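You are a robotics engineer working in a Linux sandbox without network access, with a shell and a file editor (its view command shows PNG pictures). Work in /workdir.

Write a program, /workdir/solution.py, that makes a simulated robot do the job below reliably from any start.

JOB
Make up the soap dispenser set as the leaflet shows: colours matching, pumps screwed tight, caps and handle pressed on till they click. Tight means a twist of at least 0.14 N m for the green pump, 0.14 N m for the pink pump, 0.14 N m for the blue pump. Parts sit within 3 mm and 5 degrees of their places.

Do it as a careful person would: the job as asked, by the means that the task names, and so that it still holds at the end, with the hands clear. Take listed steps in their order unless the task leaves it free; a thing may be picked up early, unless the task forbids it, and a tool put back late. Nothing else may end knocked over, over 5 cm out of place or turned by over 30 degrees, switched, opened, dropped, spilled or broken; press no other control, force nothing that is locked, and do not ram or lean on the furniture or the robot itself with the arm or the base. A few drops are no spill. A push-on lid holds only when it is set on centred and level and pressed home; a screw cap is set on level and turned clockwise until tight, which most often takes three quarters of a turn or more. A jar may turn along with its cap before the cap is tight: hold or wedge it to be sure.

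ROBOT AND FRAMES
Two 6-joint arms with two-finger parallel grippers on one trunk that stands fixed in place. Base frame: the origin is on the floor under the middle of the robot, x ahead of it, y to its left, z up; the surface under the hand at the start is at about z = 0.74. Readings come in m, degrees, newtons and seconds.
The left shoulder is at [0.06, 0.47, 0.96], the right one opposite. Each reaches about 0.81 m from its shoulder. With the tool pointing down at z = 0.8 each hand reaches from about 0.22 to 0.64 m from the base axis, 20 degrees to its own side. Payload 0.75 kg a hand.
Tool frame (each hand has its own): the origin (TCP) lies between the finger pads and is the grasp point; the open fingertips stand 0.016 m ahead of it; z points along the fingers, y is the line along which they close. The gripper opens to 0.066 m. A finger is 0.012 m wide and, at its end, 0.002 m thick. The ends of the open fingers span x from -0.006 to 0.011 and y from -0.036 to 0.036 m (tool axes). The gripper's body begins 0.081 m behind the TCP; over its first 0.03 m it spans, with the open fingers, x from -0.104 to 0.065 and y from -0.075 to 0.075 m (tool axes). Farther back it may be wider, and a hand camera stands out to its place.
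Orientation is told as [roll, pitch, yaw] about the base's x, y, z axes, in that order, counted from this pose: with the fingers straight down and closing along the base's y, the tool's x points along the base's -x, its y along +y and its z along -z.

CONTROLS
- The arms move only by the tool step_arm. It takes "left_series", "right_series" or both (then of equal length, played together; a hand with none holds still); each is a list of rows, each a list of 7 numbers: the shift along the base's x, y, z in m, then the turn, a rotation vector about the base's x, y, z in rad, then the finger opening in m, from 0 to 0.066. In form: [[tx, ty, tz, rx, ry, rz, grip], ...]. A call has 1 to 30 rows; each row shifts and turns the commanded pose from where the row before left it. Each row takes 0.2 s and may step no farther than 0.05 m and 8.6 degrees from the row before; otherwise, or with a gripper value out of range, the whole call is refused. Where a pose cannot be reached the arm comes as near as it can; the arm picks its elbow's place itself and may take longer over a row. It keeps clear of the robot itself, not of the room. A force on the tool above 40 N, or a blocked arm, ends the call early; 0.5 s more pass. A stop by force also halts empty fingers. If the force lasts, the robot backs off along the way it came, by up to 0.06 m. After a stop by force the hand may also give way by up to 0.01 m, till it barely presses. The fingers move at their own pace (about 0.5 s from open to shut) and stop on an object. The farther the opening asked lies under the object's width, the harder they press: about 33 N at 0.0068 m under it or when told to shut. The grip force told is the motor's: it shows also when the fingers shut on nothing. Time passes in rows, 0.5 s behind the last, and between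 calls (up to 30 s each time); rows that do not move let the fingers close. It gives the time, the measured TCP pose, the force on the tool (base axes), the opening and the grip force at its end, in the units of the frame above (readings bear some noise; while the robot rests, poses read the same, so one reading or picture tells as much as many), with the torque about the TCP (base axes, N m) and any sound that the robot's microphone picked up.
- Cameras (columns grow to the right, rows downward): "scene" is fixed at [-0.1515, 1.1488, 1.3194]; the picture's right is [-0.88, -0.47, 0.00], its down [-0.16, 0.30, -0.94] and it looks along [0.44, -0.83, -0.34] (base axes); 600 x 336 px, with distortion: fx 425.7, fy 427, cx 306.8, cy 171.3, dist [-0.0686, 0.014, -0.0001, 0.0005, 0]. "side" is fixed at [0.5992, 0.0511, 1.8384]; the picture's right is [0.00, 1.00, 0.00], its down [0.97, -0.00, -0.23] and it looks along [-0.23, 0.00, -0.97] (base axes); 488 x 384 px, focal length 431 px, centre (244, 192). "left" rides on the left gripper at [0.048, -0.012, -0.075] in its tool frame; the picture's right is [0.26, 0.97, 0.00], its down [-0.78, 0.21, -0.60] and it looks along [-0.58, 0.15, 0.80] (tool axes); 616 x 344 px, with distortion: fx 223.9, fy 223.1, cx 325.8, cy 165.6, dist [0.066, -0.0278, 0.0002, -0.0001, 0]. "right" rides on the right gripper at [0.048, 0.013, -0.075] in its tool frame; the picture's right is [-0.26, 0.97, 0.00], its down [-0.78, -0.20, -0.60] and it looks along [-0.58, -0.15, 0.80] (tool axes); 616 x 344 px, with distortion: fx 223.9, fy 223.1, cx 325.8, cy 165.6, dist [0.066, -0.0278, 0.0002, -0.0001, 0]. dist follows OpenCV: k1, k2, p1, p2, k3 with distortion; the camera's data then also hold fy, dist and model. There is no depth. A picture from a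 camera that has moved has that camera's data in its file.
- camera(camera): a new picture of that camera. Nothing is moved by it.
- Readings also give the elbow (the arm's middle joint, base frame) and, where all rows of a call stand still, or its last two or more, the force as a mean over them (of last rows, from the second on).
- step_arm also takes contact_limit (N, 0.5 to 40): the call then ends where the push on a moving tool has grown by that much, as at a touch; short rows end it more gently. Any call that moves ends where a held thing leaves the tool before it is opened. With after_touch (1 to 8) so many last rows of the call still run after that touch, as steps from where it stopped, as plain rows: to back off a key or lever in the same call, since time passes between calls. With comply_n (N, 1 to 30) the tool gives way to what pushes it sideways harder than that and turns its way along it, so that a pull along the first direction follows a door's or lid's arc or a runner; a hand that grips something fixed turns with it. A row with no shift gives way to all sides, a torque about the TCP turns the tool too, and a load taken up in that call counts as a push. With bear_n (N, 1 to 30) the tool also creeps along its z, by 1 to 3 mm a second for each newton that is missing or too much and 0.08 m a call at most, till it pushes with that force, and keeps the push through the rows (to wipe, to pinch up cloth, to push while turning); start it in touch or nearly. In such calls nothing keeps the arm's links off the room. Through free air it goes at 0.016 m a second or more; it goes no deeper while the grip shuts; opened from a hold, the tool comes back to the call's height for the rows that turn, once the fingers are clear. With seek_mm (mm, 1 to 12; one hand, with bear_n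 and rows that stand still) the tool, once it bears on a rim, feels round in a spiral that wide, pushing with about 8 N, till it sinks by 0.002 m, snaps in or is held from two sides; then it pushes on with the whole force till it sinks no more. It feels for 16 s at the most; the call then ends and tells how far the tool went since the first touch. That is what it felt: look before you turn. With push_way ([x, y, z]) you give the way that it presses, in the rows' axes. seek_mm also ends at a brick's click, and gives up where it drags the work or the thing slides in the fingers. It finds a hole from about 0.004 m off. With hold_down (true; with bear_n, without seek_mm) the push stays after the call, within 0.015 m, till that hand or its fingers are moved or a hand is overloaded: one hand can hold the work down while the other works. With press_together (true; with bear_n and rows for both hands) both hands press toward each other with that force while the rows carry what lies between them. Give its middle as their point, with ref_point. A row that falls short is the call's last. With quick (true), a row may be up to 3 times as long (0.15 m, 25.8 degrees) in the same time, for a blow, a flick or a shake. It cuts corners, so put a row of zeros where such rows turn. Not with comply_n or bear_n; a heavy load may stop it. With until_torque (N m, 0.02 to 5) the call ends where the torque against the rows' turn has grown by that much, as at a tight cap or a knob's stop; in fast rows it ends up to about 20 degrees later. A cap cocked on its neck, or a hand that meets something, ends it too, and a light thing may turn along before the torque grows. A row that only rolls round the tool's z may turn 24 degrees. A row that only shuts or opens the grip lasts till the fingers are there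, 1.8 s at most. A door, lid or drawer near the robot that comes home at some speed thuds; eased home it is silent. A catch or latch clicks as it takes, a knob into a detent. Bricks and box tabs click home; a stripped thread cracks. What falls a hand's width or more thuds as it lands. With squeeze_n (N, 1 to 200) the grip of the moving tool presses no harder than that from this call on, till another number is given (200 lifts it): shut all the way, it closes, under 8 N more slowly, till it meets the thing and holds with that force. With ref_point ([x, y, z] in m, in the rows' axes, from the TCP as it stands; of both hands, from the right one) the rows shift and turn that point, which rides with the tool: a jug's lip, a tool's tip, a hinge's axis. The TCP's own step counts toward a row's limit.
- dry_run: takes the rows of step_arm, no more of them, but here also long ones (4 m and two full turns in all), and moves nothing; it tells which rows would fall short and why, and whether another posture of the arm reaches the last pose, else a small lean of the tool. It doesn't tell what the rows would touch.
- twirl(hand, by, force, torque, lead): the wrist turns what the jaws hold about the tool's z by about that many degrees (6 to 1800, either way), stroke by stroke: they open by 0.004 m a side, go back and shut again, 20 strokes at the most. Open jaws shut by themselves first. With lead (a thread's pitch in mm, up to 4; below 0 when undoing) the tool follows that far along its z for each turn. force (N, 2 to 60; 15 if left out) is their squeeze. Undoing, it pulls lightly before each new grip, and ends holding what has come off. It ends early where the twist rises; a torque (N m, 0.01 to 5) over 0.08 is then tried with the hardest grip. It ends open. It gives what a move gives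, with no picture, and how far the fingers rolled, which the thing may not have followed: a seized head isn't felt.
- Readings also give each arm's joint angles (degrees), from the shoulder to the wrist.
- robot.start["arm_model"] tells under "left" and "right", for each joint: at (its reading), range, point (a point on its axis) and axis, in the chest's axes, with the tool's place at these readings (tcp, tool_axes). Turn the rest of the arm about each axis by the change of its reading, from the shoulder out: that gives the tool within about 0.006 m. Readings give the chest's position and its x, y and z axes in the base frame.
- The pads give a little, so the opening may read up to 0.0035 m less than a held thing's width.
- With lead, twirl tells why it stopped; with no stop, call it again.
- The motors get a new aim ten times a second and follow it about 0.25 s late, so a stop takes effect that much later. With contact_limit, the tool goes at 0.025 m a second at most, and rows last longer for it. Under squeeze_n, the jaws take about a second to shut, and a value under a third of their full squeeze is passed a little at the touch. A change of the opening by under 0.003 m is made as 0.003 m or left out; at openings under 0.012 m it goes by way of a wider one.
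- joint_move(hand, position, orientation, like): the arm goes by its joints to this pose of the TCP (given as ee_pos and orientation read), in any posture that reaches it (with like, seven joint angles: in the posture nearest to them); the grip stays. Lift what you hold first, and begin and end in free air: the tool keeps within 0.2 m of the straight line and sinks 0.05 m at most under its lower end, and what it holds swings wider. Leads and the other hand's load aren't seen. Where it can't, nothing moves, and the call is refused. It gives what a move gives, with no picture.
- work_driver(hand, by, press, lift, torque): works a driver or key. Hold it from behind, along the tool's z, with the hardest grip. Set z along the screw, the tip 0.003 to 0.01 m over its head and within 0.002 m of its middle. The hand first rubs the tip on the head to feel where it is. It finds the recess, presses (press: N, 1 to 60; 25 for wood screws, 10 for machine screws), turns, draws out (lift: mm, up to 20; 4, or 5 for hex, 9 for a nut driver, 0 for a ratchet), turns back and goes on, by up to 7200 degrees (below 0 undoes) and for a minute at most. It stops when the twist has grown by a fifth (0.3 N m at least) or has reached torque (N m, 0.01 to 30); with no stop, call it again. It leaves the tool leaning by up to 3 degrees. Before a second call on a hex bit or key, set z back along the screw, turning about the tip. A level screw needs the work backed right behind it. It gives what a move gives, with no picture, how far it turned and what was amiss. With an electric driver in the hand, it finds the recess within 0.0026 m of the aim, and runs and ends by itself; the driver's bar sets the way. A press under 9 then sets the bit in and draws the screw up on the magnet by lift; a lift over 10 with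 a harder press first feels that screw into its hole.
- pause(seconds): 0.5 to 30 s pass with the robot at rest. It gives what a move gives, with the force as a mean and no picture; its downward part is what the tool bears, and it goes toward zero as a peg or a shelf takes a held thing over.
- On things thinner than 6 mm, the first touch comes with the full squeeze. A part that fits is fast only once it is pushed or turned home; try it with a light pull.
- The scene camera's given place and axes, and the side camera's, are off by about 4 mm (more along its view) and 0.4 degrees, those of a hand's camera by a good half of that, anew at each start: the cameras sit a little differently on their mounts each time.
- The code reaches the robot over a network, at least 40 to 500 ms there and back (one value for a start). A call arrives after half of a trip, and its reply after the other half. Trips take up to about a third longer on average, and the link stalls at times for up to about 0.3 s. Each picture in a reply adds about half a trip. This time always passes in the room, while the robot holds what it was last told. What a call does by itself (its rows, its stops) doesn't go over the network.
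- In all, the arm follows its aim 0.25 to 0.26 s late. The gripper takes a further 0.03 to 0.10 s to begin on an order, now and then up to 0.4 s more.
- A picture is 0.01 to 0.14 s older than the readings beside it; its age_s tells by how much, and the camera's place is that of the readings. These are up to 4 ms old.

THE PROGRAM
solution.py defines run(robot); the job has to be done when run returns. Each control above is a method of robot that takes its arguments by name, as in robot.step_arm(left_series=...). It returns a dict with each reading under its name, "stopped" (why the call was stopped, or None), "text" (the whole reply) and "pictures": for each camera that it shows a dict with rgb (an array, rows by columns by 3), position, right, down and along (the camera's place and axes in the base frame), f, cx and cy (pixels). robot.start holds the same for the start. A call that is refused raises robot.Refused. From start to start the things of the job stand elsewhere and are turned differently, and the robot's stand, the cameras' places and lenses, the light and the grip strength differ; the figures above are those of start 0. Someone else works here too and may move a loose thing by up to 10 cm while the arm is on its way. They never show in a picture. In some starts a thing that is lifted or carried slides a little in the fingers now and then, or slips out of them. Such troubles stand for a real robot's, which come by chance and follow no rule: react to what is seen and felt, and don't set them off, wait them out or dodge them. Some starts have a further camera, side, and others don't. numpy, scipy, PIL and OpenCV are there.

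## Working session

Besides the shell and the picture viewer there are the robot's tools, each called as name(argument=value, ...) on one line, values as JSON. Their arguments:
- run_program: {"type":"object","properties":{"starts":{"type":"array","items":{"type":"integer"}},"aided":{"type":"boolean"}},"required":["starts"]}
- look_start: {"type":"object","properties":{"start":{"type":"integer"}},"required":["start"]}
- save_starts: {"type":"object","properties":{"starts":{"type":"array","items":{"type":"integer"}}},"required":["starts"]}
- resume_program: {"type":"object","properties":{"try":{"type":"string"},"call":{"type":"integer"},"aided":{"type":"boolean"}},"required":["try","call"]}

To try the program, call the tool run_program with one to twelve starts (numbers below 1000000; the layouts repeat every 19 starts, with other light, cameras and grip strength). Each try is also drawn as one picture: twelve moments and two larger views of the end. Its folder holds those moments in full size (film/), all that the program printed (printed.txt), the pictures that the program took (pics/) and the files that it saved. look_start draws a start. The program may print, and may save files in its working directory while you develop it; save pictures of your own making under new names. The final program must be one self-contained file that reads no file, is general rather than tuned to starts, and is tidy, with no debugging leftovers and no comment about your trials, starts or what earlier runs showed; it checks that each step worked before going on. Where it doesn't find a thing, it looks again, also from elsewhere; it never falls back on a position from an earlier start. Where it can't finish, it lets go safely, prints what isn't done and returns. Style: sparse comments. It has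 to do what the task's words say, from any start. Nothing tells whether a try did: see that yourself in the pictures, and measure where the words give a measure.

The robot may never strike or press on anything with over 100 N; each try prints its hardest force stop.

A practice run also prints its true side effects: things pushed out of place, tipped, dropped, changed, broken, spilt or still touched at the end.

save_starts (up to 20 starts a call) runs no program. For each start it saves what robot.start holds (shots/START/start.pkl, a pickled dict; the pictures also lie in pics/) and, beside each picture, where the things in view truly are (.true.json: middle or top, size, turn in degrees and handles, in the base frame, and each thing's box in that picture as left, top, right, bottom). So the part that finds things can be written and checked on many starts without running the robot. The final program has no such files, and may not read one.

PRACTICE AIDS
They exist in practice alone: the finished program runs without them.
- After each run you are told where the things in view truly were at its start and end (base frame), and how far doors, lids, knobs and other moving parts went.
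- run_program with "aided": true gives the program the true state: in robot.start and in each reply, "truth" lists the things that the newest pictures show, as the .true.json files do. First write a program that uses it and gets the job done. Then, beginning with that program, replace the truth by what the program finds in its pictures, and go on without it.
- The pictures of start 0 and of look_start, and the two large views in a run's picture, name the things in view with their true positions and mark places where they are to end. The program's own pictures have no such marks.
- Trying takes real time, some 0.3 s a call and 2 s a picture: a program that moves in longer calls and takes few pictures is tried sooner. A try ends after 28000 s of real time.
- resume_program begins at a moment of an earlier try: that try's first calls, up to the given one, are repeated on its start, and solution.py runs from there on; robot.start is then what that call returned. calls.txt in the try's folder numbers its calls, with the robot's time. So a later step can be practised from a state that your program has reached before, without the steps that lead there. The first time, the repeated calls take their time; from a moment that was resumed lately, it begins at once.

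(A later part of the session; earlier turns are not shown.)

```bash
cd /workdir; cat t65.py; echo -----; cat t66.py; echo ----; cat dev/x5.py; echo ----; cat dev/p8_dbg.py; echo ---; cat dev/p4_parts.py; cat build.sh
```

```text
# t65.py: replay handle steps with the 041 code and keep belief + watch shots
import os,sys,glob,copy; os.environ['DBGLOG']='/tmp/dbg%d.txt'%os.getpid()
from lib import *
import lib
os.makedirs('/tmp/rp%s'%sys.argv[1],exist_ok=True); os.chdir('/tmp/rp%s'%sys.argv[1])
if not os.path.exists('trace.pkl'): os.symlink('/dev/null','trace.pkl')
lib.dbg_fit=lambda *a:None
class Done(Exception): pass
class R:
    Refused=ZeroDivisionError
    def __init__(s,run): s.f=open(f'{run}/trace.pkl','rb'); s.n=-1
    def nxt(s,name=None):
        s.n,nm,s.a,r=pickle.load(s.f); s.nm=nm; assert name in(None,nm),(s.n,nm,name); return r
    def step_arm(s,**k): return s.nxt('step_arm')
    def camera(s,**k): return s.nxt('camera')
def measure(s,hand,t,shift,angle):
    w=s.world; s.shots=[w.shoot(h) for h in w.hands]; s.tr=[dict(w.link.tr)]; read=dict(w.link.read)
    for i in range(5):
        rep=r.nxt(); w.link.read.update(rep)
        if r.nm=='camera':
            h=w.hands[r.a['camera']=='right']
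            if norm(hand.q-s.shots[0].postures[hand.side])<.05: s.shots.append(Shot(h,rep['pictures'][h.side],w.hands)); s.tr.append({t['name']:t for t in rep['truth']})
            break
    w.link.read=read; dbg_save(s,''); os.makedirs('/workdir/runs/hd',exist_ok=True); os.system(f'mv ck_{w.link.calls}.pkl /workdir/runs/hd/{run[14:]}.pkl'); raise Done
Handler.measure=measure
for run in sorted(glob.glob('/workdir/runs/03[69]_*')+glob.glob('/workdir/runs/041_*'))[int(sys.argv[1])::2]:
    r=R(run)
    for l in open(run+'/log.txt'):
        if l.startswith('CHECKPOINT handle'):
            n=int(l.split()[2])
            while r.n<n: r.nxt()
            job=dbg_load(r,run[14:]+f'/ck_{n}.pkl'); w=job.world; job.surround=[(s,w.board.place()@s.place) for s in surround_solids()]
            try: job.persist(job.fit_handle,w.handle)
            except Done: print(run[14:],len(job.shots),end='; ')
            except Exception as e: print('skip',run[14:],repr(e),end='; ')
-----
import os,sys,glob,copy; os.environ['DBGLOG']='/tmp/dbg%d.txt'%os.getpid()
from lib import *
import lib
lib.dbg_fit=lambda *a:None
for p in sorted(glob.glob('runs/hd/*'))[int(sys.argv[1])::2]:
    job=dbg_load(None,p[5:]); w=job.world; t=w.handle; hand=t.parent; job.stir(); kept=w.belief.x,w.belief.P,t.local; out=[]
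    tr=job.tr[0]; rel=np.array(tr['carrying handle']['centre'])-tr['bottle carrier']['centre']
    pinch=hand.place()@pose(PINCH)
    def err(seen): return '%5.1f(%2d)'%(((apply(t.place(),EZ*.0945)-apply(w.carrier.place(),np.array([-6,0,17])*MM)-rel)/MM)[0],100*seen[t][1]/max(1,seen[t][0]))
    def reset(a=0): w.belief.x,w.belief.P,t.local=map(np.copy,kept); t.local=t.local@pose(EZ*.18)@turn(EY,a*DEG)@pose(-EZ*.18)
    out.append(err({t:(1,0)})[:5])
    t.loosen(spread((2.5,.2,2.5),(2,4,2)),pinch); seen=w.fit(job.shots[:2]); out.append(err(seen))
    if job.shots[2:]: seen=w.fit(job.shots[2:])
    out.append(err(seen))
    for shots in (job.shots,[s for s in job.shots if s.hand is not hand]):
        out.append('|')
        for a in (0,1.3,-4):
            reset(a); L=inv(hand.place())@t.place()
            out.append(err(w.best_fit(t,shots,[L@pose(EZ*.18)@turn(EY,k*DEG)@pose(-EZ*.18) for k in (0,-2.5,2.5,-5,5)],spread(1.5,(1.5,.6,1.5)),t.place()@pose(EZ*.18))))
    print(p[8:-4].replace('start',''),*out,[round(heading(pose(axes=np.eye(3)))) if 0 else round(np.arctan2(*(s.camera-w.carrier.place())[1::-1,3])/DEG) for s in shots],flush=True)
----

def run(robot):
    job = dbg_load(robot, '039_start207/ck_430.pkl'); w = job.world
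    w.link.read.update(robot.start)

    def hide(cap, x, y):
        kept = cap.local, w.belief.x.copy(), w.belief.P.copy()
        cap.put(w.board, pose((x * MM, y * MM, 0)), np.zeros(6)); job.attempt = 3
        hand, G, way = job.plan_drag(cap); spot = cap.place()[:3, 3]; job.attempt = 0
        cap.local, w.belief.x, w.belief.P = kept
        stand = [pose(apply(inv(w.board.place()), spot + way) * (1, 1, 0)) @ T for T in TURNS]
        job.set_down(job.pick(cap, [w.board.place() @ T for T in stand]), cap, stand)
        job.visit(hand, raised(pose(spot + way) @ G, 0.04), DRAG_OPENING); job.look(hand)
        job.settle(hand, pose(cap.place()[:3, 3]) @ G, MM, PINCH); hand.grip(0)
        job.line(hand, pose(spot) @ G, 4 * MM); hand.grip(0.052)
        job.line(hand, pose(spot + way) @ G, 4 * MM); job.withdraw(hand, 0.04)
        job.park(hand); dbg('HIDDEN', x, y)

    def jolt(x, y, a):
        w.board.local = w.board.local @ pose((x * MM, y * MM, 0), about_z(a * DEG)); dbg('JOLT', x, y, a)

    def step(f, t):
        dbg_save(job, t.name)
        try: job.persist(f, t)
        except Trouble as e: print('FAIL', t.name, e)

    hide(w.caps['pink'], 141, -208); step(job.fit_cap, w.caps['pink'])
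    hide(w.caps['blue'], 120, -290); step(job.fit_cap, w.caps['blue'])
    jolt(-20, 35, 4); step(job.fit_cap, w.caps['green'])
    carry = job.carry
    def once(*a):
        del job.carry; jolt(-25, -15, -5); return carry(*a)
    dbg_save(job, 'ticket'); job.carry = once
    job.persist(job.fit_ticket, w.ticket)
    job.clear_hands()
----
def dbg_fit(world, shots, seen):  # DBG
    n = world.link.calls  # DBG
    dbg('fit', n, [s.hand.side[0] for s in shots], ' '.join(f"{''.join(w[:2] for w in t.name.split()) if t.colour in COLOURS else t.name[:4]}:{b}/{a}" for t, (a, b) in seen.items() if a > 4))  # DBG
    for i, s in enumerate(shots):  # DBG
        v, cam = s.view, s.camera  # DBG
        e = Edges(v, cam, world.placed(s.postures)); e.measure(v, cam, 3)  # DBG
        im = cv2.resize(np.clip(v.raw[:, :, ::-1] * 120 / np.percentile(v.raw, 80), 0, 255).astype(np.uint8), None, fx=2, fy=2, interpolation=cv2.INTER_CUBIC)  # DBG
        for u, f, d in zip(v.project(cam, e.point) * 2 + .5, e.found, e.shift / e.per_pixel):  # DBG
            cv2.circle(im, (int(round(u[0])), int(round(u[1]))), 1, (0, 0, 255) if not f else (0, 255, 255) if abs(d) < 1.2 else (255, 0, 255), -1)  # DBG
        os.makedirs('ov', exist_ok=True); cv2.imwrite(f'ov/{s.number:04d}{s.hand.side[0]}.jpg', im, [1, 88])  # DBG
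def dbg_truth(world, *things):  # DBG
    tr = world.link.__dict__.setdefault('tr', {})  # DBG
    if 'bottle carrier' not in tr: return  # DBG
    o = world.link.__dict__.setdefault('origin', np.r_[tr['bottle carrier']['centre'][:2], .749] + [.006, 0, 0])  # DBG
    for t in things:  # DBG
        u = tr.get({'ticket': 'price ticket', 'handle': 'carrying handle', 'carrier': 'bottle carrier'}.get(t.name, t.name))  # DBG
        if u and t.known:  # DBG
            T = inv(world.board.place()) @ t.place(); c = apply(T, np.array({'bottle': (0, 0, 53), 'cap': (0, 0, 18.5), 'pump': (0, 0, -14), 'ticket': (0, 0, 21), 'handle': (0, 0, 94.5), 'carrier': (-6, 0, 17)}[t.kind]) * MM)  # DBG
            dbg('  truth', t.name, 'true', (u['centre'] - o) / MM, 'tilt', u.get('tilt'), 'yaw', u.get('yaw'), 'est-true', ((c - u['centre'] + o) / MM).round(1), 'lean %.1f' % (lean(T) / DEG))  # DBG
def dbg_save(job, name):  # DBG
    import types  # DBG
    link = job.world.link; robot, link.robot = link.robot, None  # DBG
    class Pk(pickle.Pickler):  # DBG
        def persistent_id(self, o): return o.__name__ if isinstance(o, type) and globals().get(o.__name__) is o and o.__name__ != 'Rotation' else None  # DBG
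    link.read.pop('pictures', None); Pk(open(f'ck_{link.calls}.pkl', 'wb')).dump(job); link.robot = robot  # DBG
    dbg('CHECKPOINT', name, link.calls, 'time', link.read['time'], time.strftime('%H:%M:%S'))  # DBG
def dbg_load(robot, path):  # DBG
    class Un(pickle.Unpickler):  # DBG
        def persistent_load(self, n): return globals()[n]  # DBG
    job = Un(open('/workdir/runs/' + path, 'rb')).load(); job.world.link.robot = robot  # DBG
    return job  # DBG
def dbg_rel(world, pump):  # DBG
    t = {t['name']: t for t in world.link.read.get('truth') or []}; p, b = t.get(pump.name), t.get(pump.colour + ' bottle')  # DBG
    return f"[rel {(p['yaw'] - b['yaw']) % 360:.0f} dz {(p['centre'][2] - b['centre'][2]) / MM:.0f} label {(b['yaw'] + 270) % 360 - 180:.0f} tilt {b.get('tilt')} nozzle err {wrap(heading(pump.place()) - (p['yaw'] + 90) * DEG) / DEG:.0f}]" if p and b else ''  # DBG
---


# ---------------------------------------------------------------- the set
# The board's frame lies on its surface under the carrier's middle hole, x away from the pocket.

COLOURS = ("green", "pink", "blue")
ROUND = ("bottle", "pump", "cap")
HOLE_Y = {"green": 58.0, "pink": 0.0, "blue": -58.0}
LEG_Y, ROD = 98.0, 6.0
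RACK_X, RACK_Y, RACK_TOP = 110.0, (-200.0, -275.0, -350.0), 88.0
TICKET_STAND, HANDLE_STAND = (150.0, 20.0), (145.0, 270.0)
FLOOR, PUMP_SEAT, COLLAR, THREAD = 6 * MM, 92.7 * MM, 16.8 * MM, 5.5 * MM
SLOT_X, SLOT_DEPTH, HOLE_DEPTH = -37.8 * MM, 14 * MM, 28 * MM


def board_solids():
    solids = [Box("board", (-105, 255), (-450, 450), (-9, 0)),
              Box("wood", (80, 140), (-390, -160), (80, RACK_TOP)),
              Box("wood", (80, 140), (-390, -380), (0, 80)),
              Box("wood", (80, 140), (-170, -160), (0, 80))]
    (tx, ty), (hx, hy) = TICKET_STAND, HANDLE_STAND
    for s in (1, -1):
        solids += [Box("wood", (tx + s * 2, tx + s * 9.5), (ty - 25, ty + 25), (0, 8)),
                   Box("wood", (hx - 13.3, hx + 13.3), (hy + s * (LEG_Y - 13.3), hy + s * (LEG_Y + 13.3)), (0, 30))]
    return solids


def surround_solids():
    """The table, and the room behind the board that the leaflet takes."""
    return [Box("none", (-300, 700), (-900, 900), (-60, -9))] + [
        Box("none", (x, 600), (-380, 380), (0, z)) for x, z in ((280, 50), (315, 110), (355, 180), (400, 280))]


def carrier_solids():
    solids = [Box("wood", (-44.8, 32.8), (-107.7, 107.7), (0.5, 6)),
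              Box("wood", (-32.8, 32.8), (-90.8, 90.8), (6, 34)),
              Box("wood", (-42.5, -32), (-38, 38), (6, 20))]
    solids += [Cone("hole", (0, y, 33.9), (0, y, 34.05), 25.4) for y in HOLE_Y.values()]
    return solids + [Box("wood", (-7.1, 7.1), (s * 90, s * 105), (6, 34)) for s in (1, -1)]


def bottle_solids(colour):
    return [Cone(colour, 0.5, 3, 23, 24.7), Cone(colour, 3, 85, 24.7), Cone(colour, 85, 90, 24.7, 22.7),
            Cone(colour, 90, 93, 22.7, 17), Cone(colour, 93, 106, 16.8), Cone("hole", 105.9, 106.05, 14)]


def pump_solids(colour):
    """The origin is in the middle of the collar's lower rim; the nozzle points along -x."""
    return [Cone(colour, 0, 16.8, 20.3), Cone(colour, 16.8, 24, 16, 15.4), Cone("white", 24, 40, 6),
            Cone("white", 40, 49.5, 10.5), Box("white", (-14.5, -8), (-4.5, 4.5), (42, 48.5), traced=False),
            Cone("grey", -16, 0, 11, traced=False), Cone("grey", -30, -16, 3, 11, traced=False),
            Cone("grey", -77, -30, 2.5, traced=False)]


def cap_solids(colour):
    return [Cone(colour, 0.3, 34.2, 17.8), Cone(colour, 34.2, 37, 17.8, 15), Cone("hole", 0.25, 0.4, 16.2)]


def ticket_solids():
    return [Box("ticket", (-1.5, 1.5), (-34.8, 34.8), (0.3, 42))]


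def handle_solids():
    solids = [Cone("wood", (0, -44, 180.5), (0, 44, 180.5), 8.8)]
    for s in (1, -1):
        solids += [Cone("steel", (0, s * 44, 180.5), (0, s * 86, 180.5), 3),
                   Cone("steel", (0, s * 86, 180.5), (0, s * LEG_Y, 167), 4, traced=False),
                   Cone("steel", (0, s * LEG_Y, 0), (0, s * LEG_Y, 167), 3)]
    return solids


def resting(height, tilt, headings):
    return pose(EZ * height * MM, about_y(tilt * DEG)), np.array(headings) * DEG


# The ways in which a part can rest on a flat surface, with the headings at which each is looked for.
RESTS = {"bottle": [resting(25, 90, range(0, 360, 15)), resting(0, 0, [0])],
         "cap": [resting(18, 90, range(0, 360, 30)), resting(0, 0, [0]), resting(37, 180, [0])],
         "pump": [resting(20.3, 90, range(0, 360, 15)), resting(19.8, 77, range(0, 360, 15))],
         "handle": [resting(3, 88.2, range(0, 360, 6))],
         "carrier": [resting(0, 0, range(-42, 43, 6))],
         "ticket": []}

# One finger in tool axes, y counted from the pad: three convex pieces, and three straight edges.
FINGER = [np.array(piece) * MM for piece in (
    [(8, -0.3, 15), (-0.6, -0.3, 15), (8.3, 1.7, 17.3), (-0.6, 1.7, 17), (-24.3, 6.1, -51), (-26, 7, -62),
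     (-26, 27, -62), (18.4, 21.4, -31), (18.4, 4, -31), (15, 27, -62)],
    [(15 + 11.5 * np.cos(a), y, -50 + 12 * np.sin(a)) for a in np.linspace(-1.5, 1.5, 7) for y in (6, 16.5, 27)],
    [(x, y, z) for x in (-24, 18.5) for y in (7, 27) for z in (-57, -76)])]
FINGER_EDGES = [((8.02, -0.26, 14.87), (-0.57, -0.34, 14.81), np.linspace(0.25, 0.75, 4)),
                ((-0.57, -0.34, 14.81), (-24.22, 6.09, -51.29), np.linspace(0.05, 0.85, 24)),
                ((8.32, 1.61, 17.31), (18.42, 21.39, -31.38), np.linspace(0.05, 0.7, 16))]
# The gripper's body, its cameras and the wrist as balls: x, y, z, radius.
PALM = np.array([(x, y, -76, 4) for x in (-18, 18) for y in range(-72, 73, 12)] + [(0, y, -96, 23) for y in range(-54, 55, 18)]
                + [(46, y, -92, 22) for y in (-16, 16)] + [(x, y, -116, 24) for x in (-84, -52) for y in (-10, 10)]
                + [(0, 0, z, 46) for z in (-135, -170, -205)]) * MM
PLINTH = Box("none", (-500, 150), (-700, 700), (0, 860), traced=False)


def finger_pieces(width):
    return [(piece + EY * width / 2) * (1, side, 1) for piece in FINGER for side in (1, -1)]


def finger_points(width):
    """Points along the fingers' long edges, their backs and their knuckles."""
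    edges = [np.linspace(FINGER[0][i], FINGER[0][j], 7) for i, j in ((0, 8), (1, 4), (2, 7), (3, 6))]
    points = np.vstack(edges + [(edges[2] + edges[3]) / 2, FINGER[1][2:9:3], FINGER[1][9:]])
    return np.vstack([(points + EY * width / 2) * (1, side, 1) for side in (1, -1)])
#!/bin/bash
# build.sh [extra file]: lib.py = dev/p*.py ; solution.py = lib.py + extra
cd /workdir; cat dev/p[0-9]*.py > lib.py; cat lib.py $1 > solution.py
```

```bash
cd /workdir; cat dev/p1_kin.py dev/p2_arm.py dev/p7_move.py
```

```text
"""Makes up the soap dispenser set: bottles, pumps, caps, price ticket, handle.

The outlines of the parts are fitted to the hand cameras' pictures, which gives both where
the parts are and how far the arms are from their readings.
"""
import itertools
from collections import namedtuple
from contextlib import suppress

import cv2
import numpy as np
from scipy.spatial.transform import Rotation
import pickle, time, os, sys  # DBG
np.set_printoptions(linewidth=200, suppress=True, precision=2)  # DBG
def dbg(*a): print(*a, file=open(os.environ.get('DBGLOG', 'log.txt'), 'a'))  # DBG

MM = 1e-3
DEG = np.pi / 180
EX, EY, EZ = np.eye(3)
OPEN = 0.066


class Trouble(Exception):
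    """A step did not work out."""


class NotFound(Trouble):
    """A search from many sides came to nothing."""


# ---------------------------------------------------------------- poses

def rot(vector):
    return cv2.Rodrigues(np.asarray(vector, float))[0]


def rotvec(matrix):
    return Rotation.from_matrix(matrix[:3, :3]).as_rotvec()


def pose(position=(0, 0, 0), axes=None):
    T = np.eye(4)
    T[:3, 3] = position
    if axes is not None:
        T[:3, :3] = axes
    return T


def turn(axis, angle):
    return pose(axes=rot(np.asarray(axis) * angle))


def inv(T):
    return pose(-T[:3, :3].T @ T[:3, 3], T[:3, :3].T)


def apply(T, points):
    return np.asarray(points) @ T[:3, :3].T + T[:3, 3]


def nudge(T, twist):
    """Shift a pose and turn it about its own origin, both in the outer axes."""
    return pose(T[:3, 3] + twist[:3], rot(twist[3:]) @ T[:3, :3])


def between(A, B):
    """The twist that nudges A onto B."""
    return np.r_[B[:3, 3] - A[:3, 3], rotvec(B[:3, :3] @ A[:3, :3].T)]


def small(twist):
    return pose(twist[:3], rot(twist[3:]))


def adjoint(T):
    """Carries a twist in the axes of T over to the base frame and its origin."""
    A = np.kron(np.eye(2), T[:3, :3])
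    A[:3, 3:] = np.cross(T[:3, 3], T[:3, :3].T).T
    return A


def spread(shift, angle):
    """Standard deviations of a twist from millimetres and degrees."""
    return np.r_[np.ones(3) * shift * MM, np.ones(3) * angle * DEG]


def raised(T, height):
    return pose(EZ * height) @ T


def norm(v):
    return np.linalg.norm(v, axis=-1)


def unit(v):
    return v / np.maximum(norm(v), 1e-12)[..., None]


def wrap(angle):
    return (angle + np.pi) % (2 * np.pi) - np.pi


def heading(T):
    return np.arctan2(T[1, 0] - T[0, 1], T[0, 0] + T[1, 1])


def lean(T):
    return np.arccos(np.clip(T[2, 2], -1, 1))


# ---------------------------------------------------------------- arms

DOWN = np.diag([-1.0, 1.0, -1.0])
JOINTS = [0, 1, 3, 4, 5, 6]
# How far each joint trails its aim by friction, and sags; the rates are per N m of gravity torque.
LAG = np.array([0.26, 0.1, 0.2, 0.1, 0.08, 0.24]) * DEG
LAG_RATE = np.array([0, 0.105, 0.07, 0, 0, 0]) * DEG
SAG_RATE = np.array([0, 0.2, 0.13, 0.7, 1.0, 0]) * DEG
STIFFNESS = np.array([50.0, 265.0, 227.0, 45.0, 40.0, 10.0])
DRAG = 0.7  # newtons that it takes to slide a lightly pressed part


def about_y(a):
    c, s = np.cos(a), np.sin(a)
    return np.array([[c, 0, s], [0, 1.0, 0], [-s, 0, c]])


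def about_z(a):
    c, s = np.cos(a), np.sin(a)
    return np.array([[c, -s, 0], [s, c, 0], [0, 0, 1.0]])


class Chain:
    """Kinematics of one arm: waist, shoulder, elbow and a three-axis wrist."""

    def __init__(self, model, chest):
        points = apply(chest, model["point"])
        self.shoulder = points[1]
        self.upper = norm(points[3] - points[1])
        self.fore = norm(points[5] - points[3])
        self.hand = norm(apply(chest, model["tcp"]) - points[5])
        rise = points[3] - points[1]
        outward = unit((points[5] - points[1])[:2])
        self.crook = np.arctan2(rise[:2] @ outward, rise[2]) - model["at"][1] * DEG
        self.low, self.high = np.array(model["range"])[JOINTS].T * DEG
        self.high[2] = min(self.high[2], 161 * DEG)  # folded farther, the arm meets the trunk

    def frames(self, q):
        A = about_z(q[0])
        B = A @ about_y(q[1] + q[2])
        C = B @ about_z(q[3])
        R = C @ about_y(q[4]) @ about_z(q[5])
        elbow = self.shoulder + A @ about_y(q[1] + self.crook)[:, 2] * self.upper
        wrist = elbow + B[:, 2] * self.fore
        axes = np.array([A[:, 2], A[:, 1], A[:, 1], B[:, 2], C[:, 1], R[:, 2]])
        return pose(wrist + R[:, 2] * self.hand, R), elbow, wrist, axes

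    def forward(self, q):
        return self.frames(q)[0]

    def jacobian(self, q):
        T, elbow, wrist, axes = self.frames(q)
        pivots = np.array([self.shoulder, self.shoulder, elbow, wrist, wrist, wrist])
        return np.vstack([np.cross(axes, T[:3, 3] - pivots).T, axes.T])

    def gravity(self, q):
        T, elbow, wrist, axes = self.frames(q)
        pivots = np.array([self.shoulder, self.shoulder, elbow, wrist, wrist, wrist])
        weights = [((self.shoulder + elbow) / 2, 7.8, 2), ((elbow + wrist) / 2, 7.4, 4), (wrist + 0.08 * T[:3, 2], 6.9, 6)]
        return sum((np.cross(point - pivots, -EZ * newtons) * axes).sum(1) * (np.arange(6) < joints)
                   for point, newtons, joints in weights)

    def inverse(self, T, margin=0.0):
        """Joint angles for a tool pose, or None where it is out of reach."""
        w = T[:3, 3] - T[:3, 2] * self.hand - self.shoulder
        c = (w @ w - self.upper ** 2 - self.fore ** 2) / (2 * self.upper * self.fore)
        if abs(c) > 0.995:
            return None
        bend = np.arccos(c)
        slope = np.arctan2(np.hypot(w[0], w[1]), w[2])
        slope -= np.arctan2(self.fore * np.sin(bend), self.upper + self.fore * c)
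        waist = np.arctan2(w[1], w[0])
        M = (about_z(waist) @ about_y(slope + bend)).T @ T[:3, :3]
        q = np.array([waist, slope - self.crook, bend + self.crook, np.arctan2(M[1, 2], M[0, 2]),
                      np.arccos(np.clip(M[2, 2], -1, 1)), np.arctan2(M[2, 1], -M[2, 0])])
        if (q < self.low + margin).any() or (q > self.high - margin).any():
            return None
        return q


class Link:
    """The line to the robot; keeps the newest readings and counts the clicks heard."""

    def __init__(self, robot):
        self.robot, self.clicks = robot, 0
        self.read = dict(robot.start)
        self.calls = 0  # DBG
        pickle.dump((0, 'start', {}, dict(robot.start)), open('trace.pkl', 'ab'))  # DBG

    def call(self, name, **arguments):
        try:
            reply = getattr(self.robot, name)(**arguments)
        except self.robot.Refused as refusal:
            raise Trouble(f"{name} was refused: {refusal}")
        self.read.update(reply)
        self.clicks += any(word in str(reply.get("heard")) for word in ("snap", "click"))
        self.calls += 1  # DBG
        extra = [l for l in reply['text'].split('\n') if not l.startswith(('time', 'left_', 'right_', 'chest', 'left j', 'right j', 'taken', 'stops so')) and 'torque grew' not in l]  # DBG
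        self.__dict__.setdefault('tr', {}).update({t['name']: t for t in reply.get('truth') or []} if name == 'camera' else {})  # DBG
        if extra: dbg('   !', self.calls, extra)  # DBG
        pickle.dump((self.calls, name, arguments, reply), open('trace.pkl', 'ab'))  # DBG
        return reply


class Arm:
    """Moves one arm through joint angles, leading each joint by its friction lag and its sag."""

    def __init__(self, link, side):
        self.link, self.side = link, side
        chest = pose(link.read["chest position"], np.array(link.read["chest axes"]).T)
        self.chain = Chain(link.read["arm_model"][side], chest)
        self.opening = OPEN
        self.lag, self.load, self.moved = np.zeros(6), np.zeros(6), np.ones(6)
        self.goal = self.q

    def reading(self, name):
        return np.array(self.link.read[f"{self.side}_{name}"], float)

    @property
    def width(self):
        return float(self.reading("width"))

    @property
    def q(self):
        q = self.reading("joint angles")[JOINTS] * DEG
        if self.side == "left":
            q[[0, 3, 5]] *= -1
        J = self.chain.jacobian(q)[:3]
        miss = self.reading("ee_pos") - self.chain.forward(q)[:3, 3]
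        return q + J.T @ np.linalg.solve(J @ J.T + 1e-3 * np.eye(3), miss)

    def aim(self, q):
        return self.chain.forward(q + self.lag + self.load - SAG_RATE * self.chain.gravity(q))

    def follow(self, path, touching=False, force=(0, 0, 0), rest=1, opening=None, lead=True, **options):
        """Go through the path while the push rises or falls to force; then rest, and set the opening.

        In free air the path starts from the readings, which takes out the last miss. In touch it
        starts from the last goal, so that a blocked hand does not press ever harder."""
        q = self.goal if touching else self.q
        self.lag -= (1 - 0.6 * self.moved) * (q - self.goal)
        aims, self.moved = [self.aim(q)], np.zeros(6)
        for index, target in enumerate(path):
            share = np.clip((target - q) / (0.1 * DEG), -1, 1)
            friction = lead * (LAG + LAG_RATE * np.abs(self.chain.gravity(target)))
            self.lag += share ** 2 * (np.sign(share) * friction - self.lag)
            self.moved += share ** 2 * (1 - self.moved)
            self.load += (np.asarray(force) @ self.chain.jacobian(target)[:3] / STIFFNESS - self.load) / (len(path) - index)
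            aims.append(self.aim(target))
            q = target
        self.goal, rows = q, []
        for A, B in zip(aims, aims[1:]):
            step = between(A, B)
            size = max(norm(step[:3]) / 0.049, norm(step[3:]) / (8.5 * DEG))
            parts = int(size / 3 if options.get("quick") else size) + 1
            rows += [[*map(float, step / parts), float(self.opening)]] * parts
        self.opening = opening or self.opening
        rows += [[0.0] * 6 + [float(self.opening)]] * rest
        for first in range(0, len(rows), 30):
            if self.link.call("step_arm", **{f"{self.side}_series": rows[first:first + 30]}, **options)["stopped"]:
                self.goal, self.lag, self.load = self.q, np.zeros(6), np.zeros(6)
                return False
        return True

    def spin(self, angle, step, touching=False, **options):
        """Turn the last joint alone; angles above zero run clockwise as seen from above."""
        start = self.goal if touching else self.q
        path = np.linspace(start, start + np.eye(6)[5] * angle, int(abs(angle) / step) + 2)[1:]
        return self.follow(path, touching, quick=bool(step > 8 * DEG), **options)

    def rub(self, point, shift, radius):
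        """Work a point in tool axes along a star, mostly from the wrist; the star's middle lies shift from the goal.

        Half of the star is run each way round, so that what is rubbed is not rolled about."""
        J = adjoint(pose(-self.chain.forward(self.goal)[:3, :3] @ point)) @ self.chain.jacobian(self.goal)
        middle = self.goal + np.linalg.lstsq(J * spread(1, 0.01)[:, None] / MM, np.r_[shift, 0, 0, 0], rcond=0.02)[0]
        shares = np.square([1, 0.3, 0.5, 2, 2, 0])[:, None] * J[:3].T
        stroke = radius * shares @ np.linalg.inv(J[:3] @ shares + np.diag([1e-3, 1e-3, 0.03])) + DRAG * (J[:3] / STIFFNESS).T
        tips = [self.goal] + [middle + stroke @ about_z(k * 157.5 * DEG)[:, 0] for k in (0, 1, 2, 3, 4, 8, 7, 6, 5)] + [middle]
        self.follow(np.vstack([np.linspace(a, b, 3)[1:] for a, b in zip(tips, tips[1:])]), True)

    def push(self, newtons):
        self.follow([self.q] * 3, force=-EZ * newtons)

    def relax(self):
        """Take the push off without moving."""
        self.follow([self.q] * 2, True, lead=False)

    def grip(self, opening):
        self.opening = float(np.clip(opening, 0, OPEN))
        self.link.call("step_arm", **{f"{self.side}_series": [[0.0] * 6 + [self.opening]] * 3})


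# ---------------------------------------------------------------- moving

SIGHT = unit(np.array([-0.4, 0.0, 1.0]))
PINCH = np.array([0.8, 0.0, 11.0]) * MM
TRANSIT = 0.128  # this high over the board, a hand or its load passes over every loose part


def facing(yaw, tilt=0.0):
    """Tool axes with level jaws. A tilt above zero raises the fingers toward the heading yaw."""
    return about_z(yaw) @ about_y(-tilt) @ DOWN


def drawn_back(T, distance):
    """From where open jaws come to T: from above, or from behind if they are not level."""
    y, z = T[:3, 1], T[:3, 2]
    return pose(distance * (EZ if abs(y[2]) < 0.5 else unit(EZ - y[2] * y - abs(y[2]) * z))) @ T


def eased(count):
    return (1 - np.cos(np.pi * np.arange(1, count + 1) / count)) / 2


class Mover:
    """Collision-free travel and fine positioning."""

    def __init__(self, world):
        self.world, self.random, self.surround = world, np.random.default_rng(0), []

    def other(self, hand):
        return next(other for other in self.world.hands if other is not hand)

    def nearest(self, point):
        return min(self.world.hands, key=lambda hand: norm(apply(hand.base(), hand.chain.shoulder) - point))

    def held(self, hand):
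        return next((thing for thing in self.world.things if thing.parent is hand), None)

    def obstacles(self, hand, ignore=()):
        solids = [(solid, T) for thing, solid, T in self.world.placed() if thing.parent is not hand and thing not in ignore]
        return solids + self.surround

    def clearance(self, hand, postures, obstacles, width=None, cargo=None, sinks=(0,)):
        """Least distance for each posture to the obstacles, and to the other arm as lowered by each of sinks."""
        points = finger_points(hand.width if width is None else width)
        points = points if cargo is None else np.vstack([points, cargo])
        balls = np.array([hand.balls(q, points) for q in postures])
        centres, radii = balls[..., :3], balls[..., 3]
        least = np.full(len(postures), 0.1)
        low, high = centres.min((0, 1)), centres.max((0, 1))
        for solid, T in obstacles:
            if norm(np.clip(T[:3, 3], low, high) - T[:3, 3]) < solid.reach + 0.09:
                least = np.minimum(least, (solid.distance((centres - T[:3, 3]) @ T[:3, :3]) - radii).min(1))
        other = self.other(hand)
        for sink in sinks:
            others = other.balls(other.q, finger_points(other.width)[::3])
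            gaps = norm(centres[:, :, None] - others[:, :3] + EZ * sink) - radii[..., None] - others[:, 3]
            least = np.minimum(least, gaps.min((1, 2)) - 0.02)
        return least

    def route(self, hand, goal, wary):
        """Postures to pass through on the way to the goal, or None. The gap kept grows by wary with the way gone."""
        start, obstacles, thing = hand.q, self.obstacles(hand), self.held(hand)
        cargo = apply(inv(hand.place()) @ thing.place(), thing.skin) if thing else finger_points(hand.width)[:1]
        ends = [hand.place_at(q) for q in (start, goal)]
        at_ends = self.clearance(hand, [start, goal], obstacles, cargo=cargo)

        def free(*stations):
            path = np.vstack([np.linspace(a, b, int(self.length(a, b) / 0.015) + 2) for a, b in zip(stations, stations[1:])])
            need = np.min([room - 2 * MM + wary * self.length(path, q) for room, q in zip(at_ends, (start, goal))], 0)
            return (self.clearance(hand, path, obstacles, cargo=cargo) > np.minimum(need, 0.004 + 0.18 * wary)).all()

        vias = []
        if self.world.board.known and norm((ends[0] - ends[1])[:2, 3]) > 0.04:
            lowest = [apply(T, cargo)[:, 2].min() - self.world.board.place()[2, 3] for T in ends]
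            vias = [self.above(hand, T, TRANSIT - low) for T, low in zip(ends, lowest) if low < TRANSIT - 0.01]
            vias = [q for q in vias if q is not None]
        if free(start, *vias, goal):
            return vias + [goal]
        trees = [[[start]], [[goal]]]
        for attempt in range(300):
            end, size = attempt % 2, self.random.uniform(0.2, min(0.4 + attempt / 25, 1.5))
            branch = trees[end][self.random.integers(len(trees[end])) * (attempt > 40)]
            T = hand.place_at(branch[-1])
            ways = np.array([EZ, -T[:3, 2], unit((hand.chain.shoulder - T[:3, 3]) * (1, 1, 0)) / 2])
            shift = 0.2 * self.random.dirichlet((0.7, 0.5, 0.5)) @ ways + self.random.normal(0, 0.035 * size, 3) * (1, 1, 0)
            via = hand.solve(pose(size * shift) @ T, 3 * DEG)
            if via is not None and free(branch[-1], via):
                trees[end].append(branch + [via])
                for far in sorted(trees[1 - end], key=lambda far: self.length(far[-1], via))[:2] + trees[1 - end][2:][-1:]:
                    if free(via, far[-1]):
                        return (branch + [via] + far[::-1])[::1 - 2 * end][1:]
        return None

    @staticmethod
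    def above(hand, T, height):
        """The posture that lifts the tool straight up from T by as much of the height as the arm can."""
        postures = (hand.solve(raised(T, height * share), 6 * DEG * share) for share in (1, 0.75, 0.5, 0.25))
        return next((q for q in postures if q is not None), None)

    @staticmethod
    def within_reach(hand, T):
        """T, with the hand leaning in about its fingertips if the arm would be at full stretch."""
        axis = unit(np.cross(T[:3, 3] - hand.chain.shoulder, EZ))
        for angle in np.arange(40) * 0.5 * DEG:
            leaning = nudge(T @ pose(PINCH), np.r_[0, 0, 0, axis * angle]) @ pose(-PINCH)
            q = hand.solve(leaning)
            if q is not None and q[2] - hand.chain.crook > 20 * DEG:
                return leaning
        return T

    @staticmethod
    def length(a, b):
        return norm((a - b) * (0.5, 0.45, 0.35, 0.3, 0.3, 0.2))

    def travel(self, hand, T, opening=None):
        goal = hand.solve(T)
        stations = None if goal is None else self.route(hand, goal, 0.1) or self.route(hand, goal, 0.02)
        if stations is None:
            raise Trouble(f"the {hand.side} hand finds no free way")
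        path = [hand.q]
        for q in stations:
            if self.length(path[-1], q) > MM:
                path += list(path[-1] + np.outer(eased(int(self.length(path[-1], q) / 0.03) + 2), q - path[-1]))
        if not hand.follow(path[1:], rest=2, opening=opening):
            raise Trouble(f"the {hand.side} hand was stopped on its way")
        dbg('travel', hand.side, len(stations), len(path), T[:3, 3] / MM, between(T, hand.place()) / spread(1, 1))  # DBG

    def line(self, hand, T, step=0.008, touching=False, **options):
        """Straight to T; tells whether the move ran to its end."""
        start = hand.place_at(hand.goal if touching else hand.q)
        twist = between(start, T)
        count = int(max(norm(twist[:3]), norm(twist[3:]) * 0.1) / step) + 1
        path = [hand.solve(nudge(start, twist * share)) for share in np.arange(1, count + 1) / count]
        if any(q is None for q in path) or np.abs(np.diff([hand.q] + path, axis=0)).max() > 40 * DEG:
            raise Trouble(f"out of the {hand.side} hand's reach")
        return hand.follow(path, touching, **options)

    def correct(self, hand, T, point, tolerance):
        """One step toward T, judged at a point in tool axes. The big joints reverse only if it pays."""
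        q, now = hand.q, hand.place()
        weight = np.r_[np.min(tolerance) / tolerance * np.ones(2), 0.8, 0.055, 0.055, 0.08]
        J = weight[:, None] * adjoint(pose(-now[:3, :3] @ point)) @ hand.chain.jacobian(q + hand.belief.x[hand.joint_slots])
        miss, options = weight * between(now @ pose(point), T @ pose(point)), []
        for used in itertools.product((0, 1), repeat=3):
            step = np.linalg.lstsq(J * (used + (1, 1, 1)), miss, rcond=0.01)[0]
            reversing = step * hand.lag < -1e-8
            options.append((norm(np.r_[J @ step - miss, 0.02 * step, reversing[:3] * (0.5 * MM, 1.8 * MM, 1.2 * MM)]), step))
        return hand.follow([q + min(options, key=lambda option: option[0])[1]])

    def settle(self, hand, T, tolerance, point, tries=8):
        """Come down to T in ever smaller steps, till a point in tool axes is within the tolerance in x and y."""
        for _ in range(tries):
            miss = between(hand.place() @ pose(point), T @ pose(point))
            dbg('   settle', (miss / spread(1, 1)).round(1))  # DBG
            low = -max(np.min(tolerance), MM) < miss[2] < 2.5 * MM
            if low and norm(miss[:2] / tolerance) < 1 and norm(miss[3:]) < 1.5 * DEG:
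                return
            if miss[2] < -3 * MM and hand.reading("wrist_force")[2] > 11:
                hand.relax()
                self.line(hand, raised(hand.place(), 0.02))
                raise Trouble(f"something is in the {hand.side} hand's way")
            short = raised(T, 0.25 * max(0, -miss[2] - 3 * MM))
            if norm(miss[:3]) > 15 * MM or norm(miss[3:]) > 4 * DEG:
                self.line(hand, short)
            else:
                self.correct(hand, short, point, tolerance)
        dbg('   settle', (between(hand.place() @ pose(point), T @ pose(point)) / spread(1, 1)).round(1))  # DBG

    def gaze(self, hand, target, distance, yaw, tilt=0.0):
        """The tool pose from which the hand's camera sees the target just beyond the fingertips."""
        axes = facing(yaw, tilt)
        return pose(target - axes @ (hand.mount[:3, 3] + distance * SIGHT), axes)

    def park(self, hand):
        self.travel(hand, pose((0.3, hand.sign * 0.5, 1.1), facing(0)))
```

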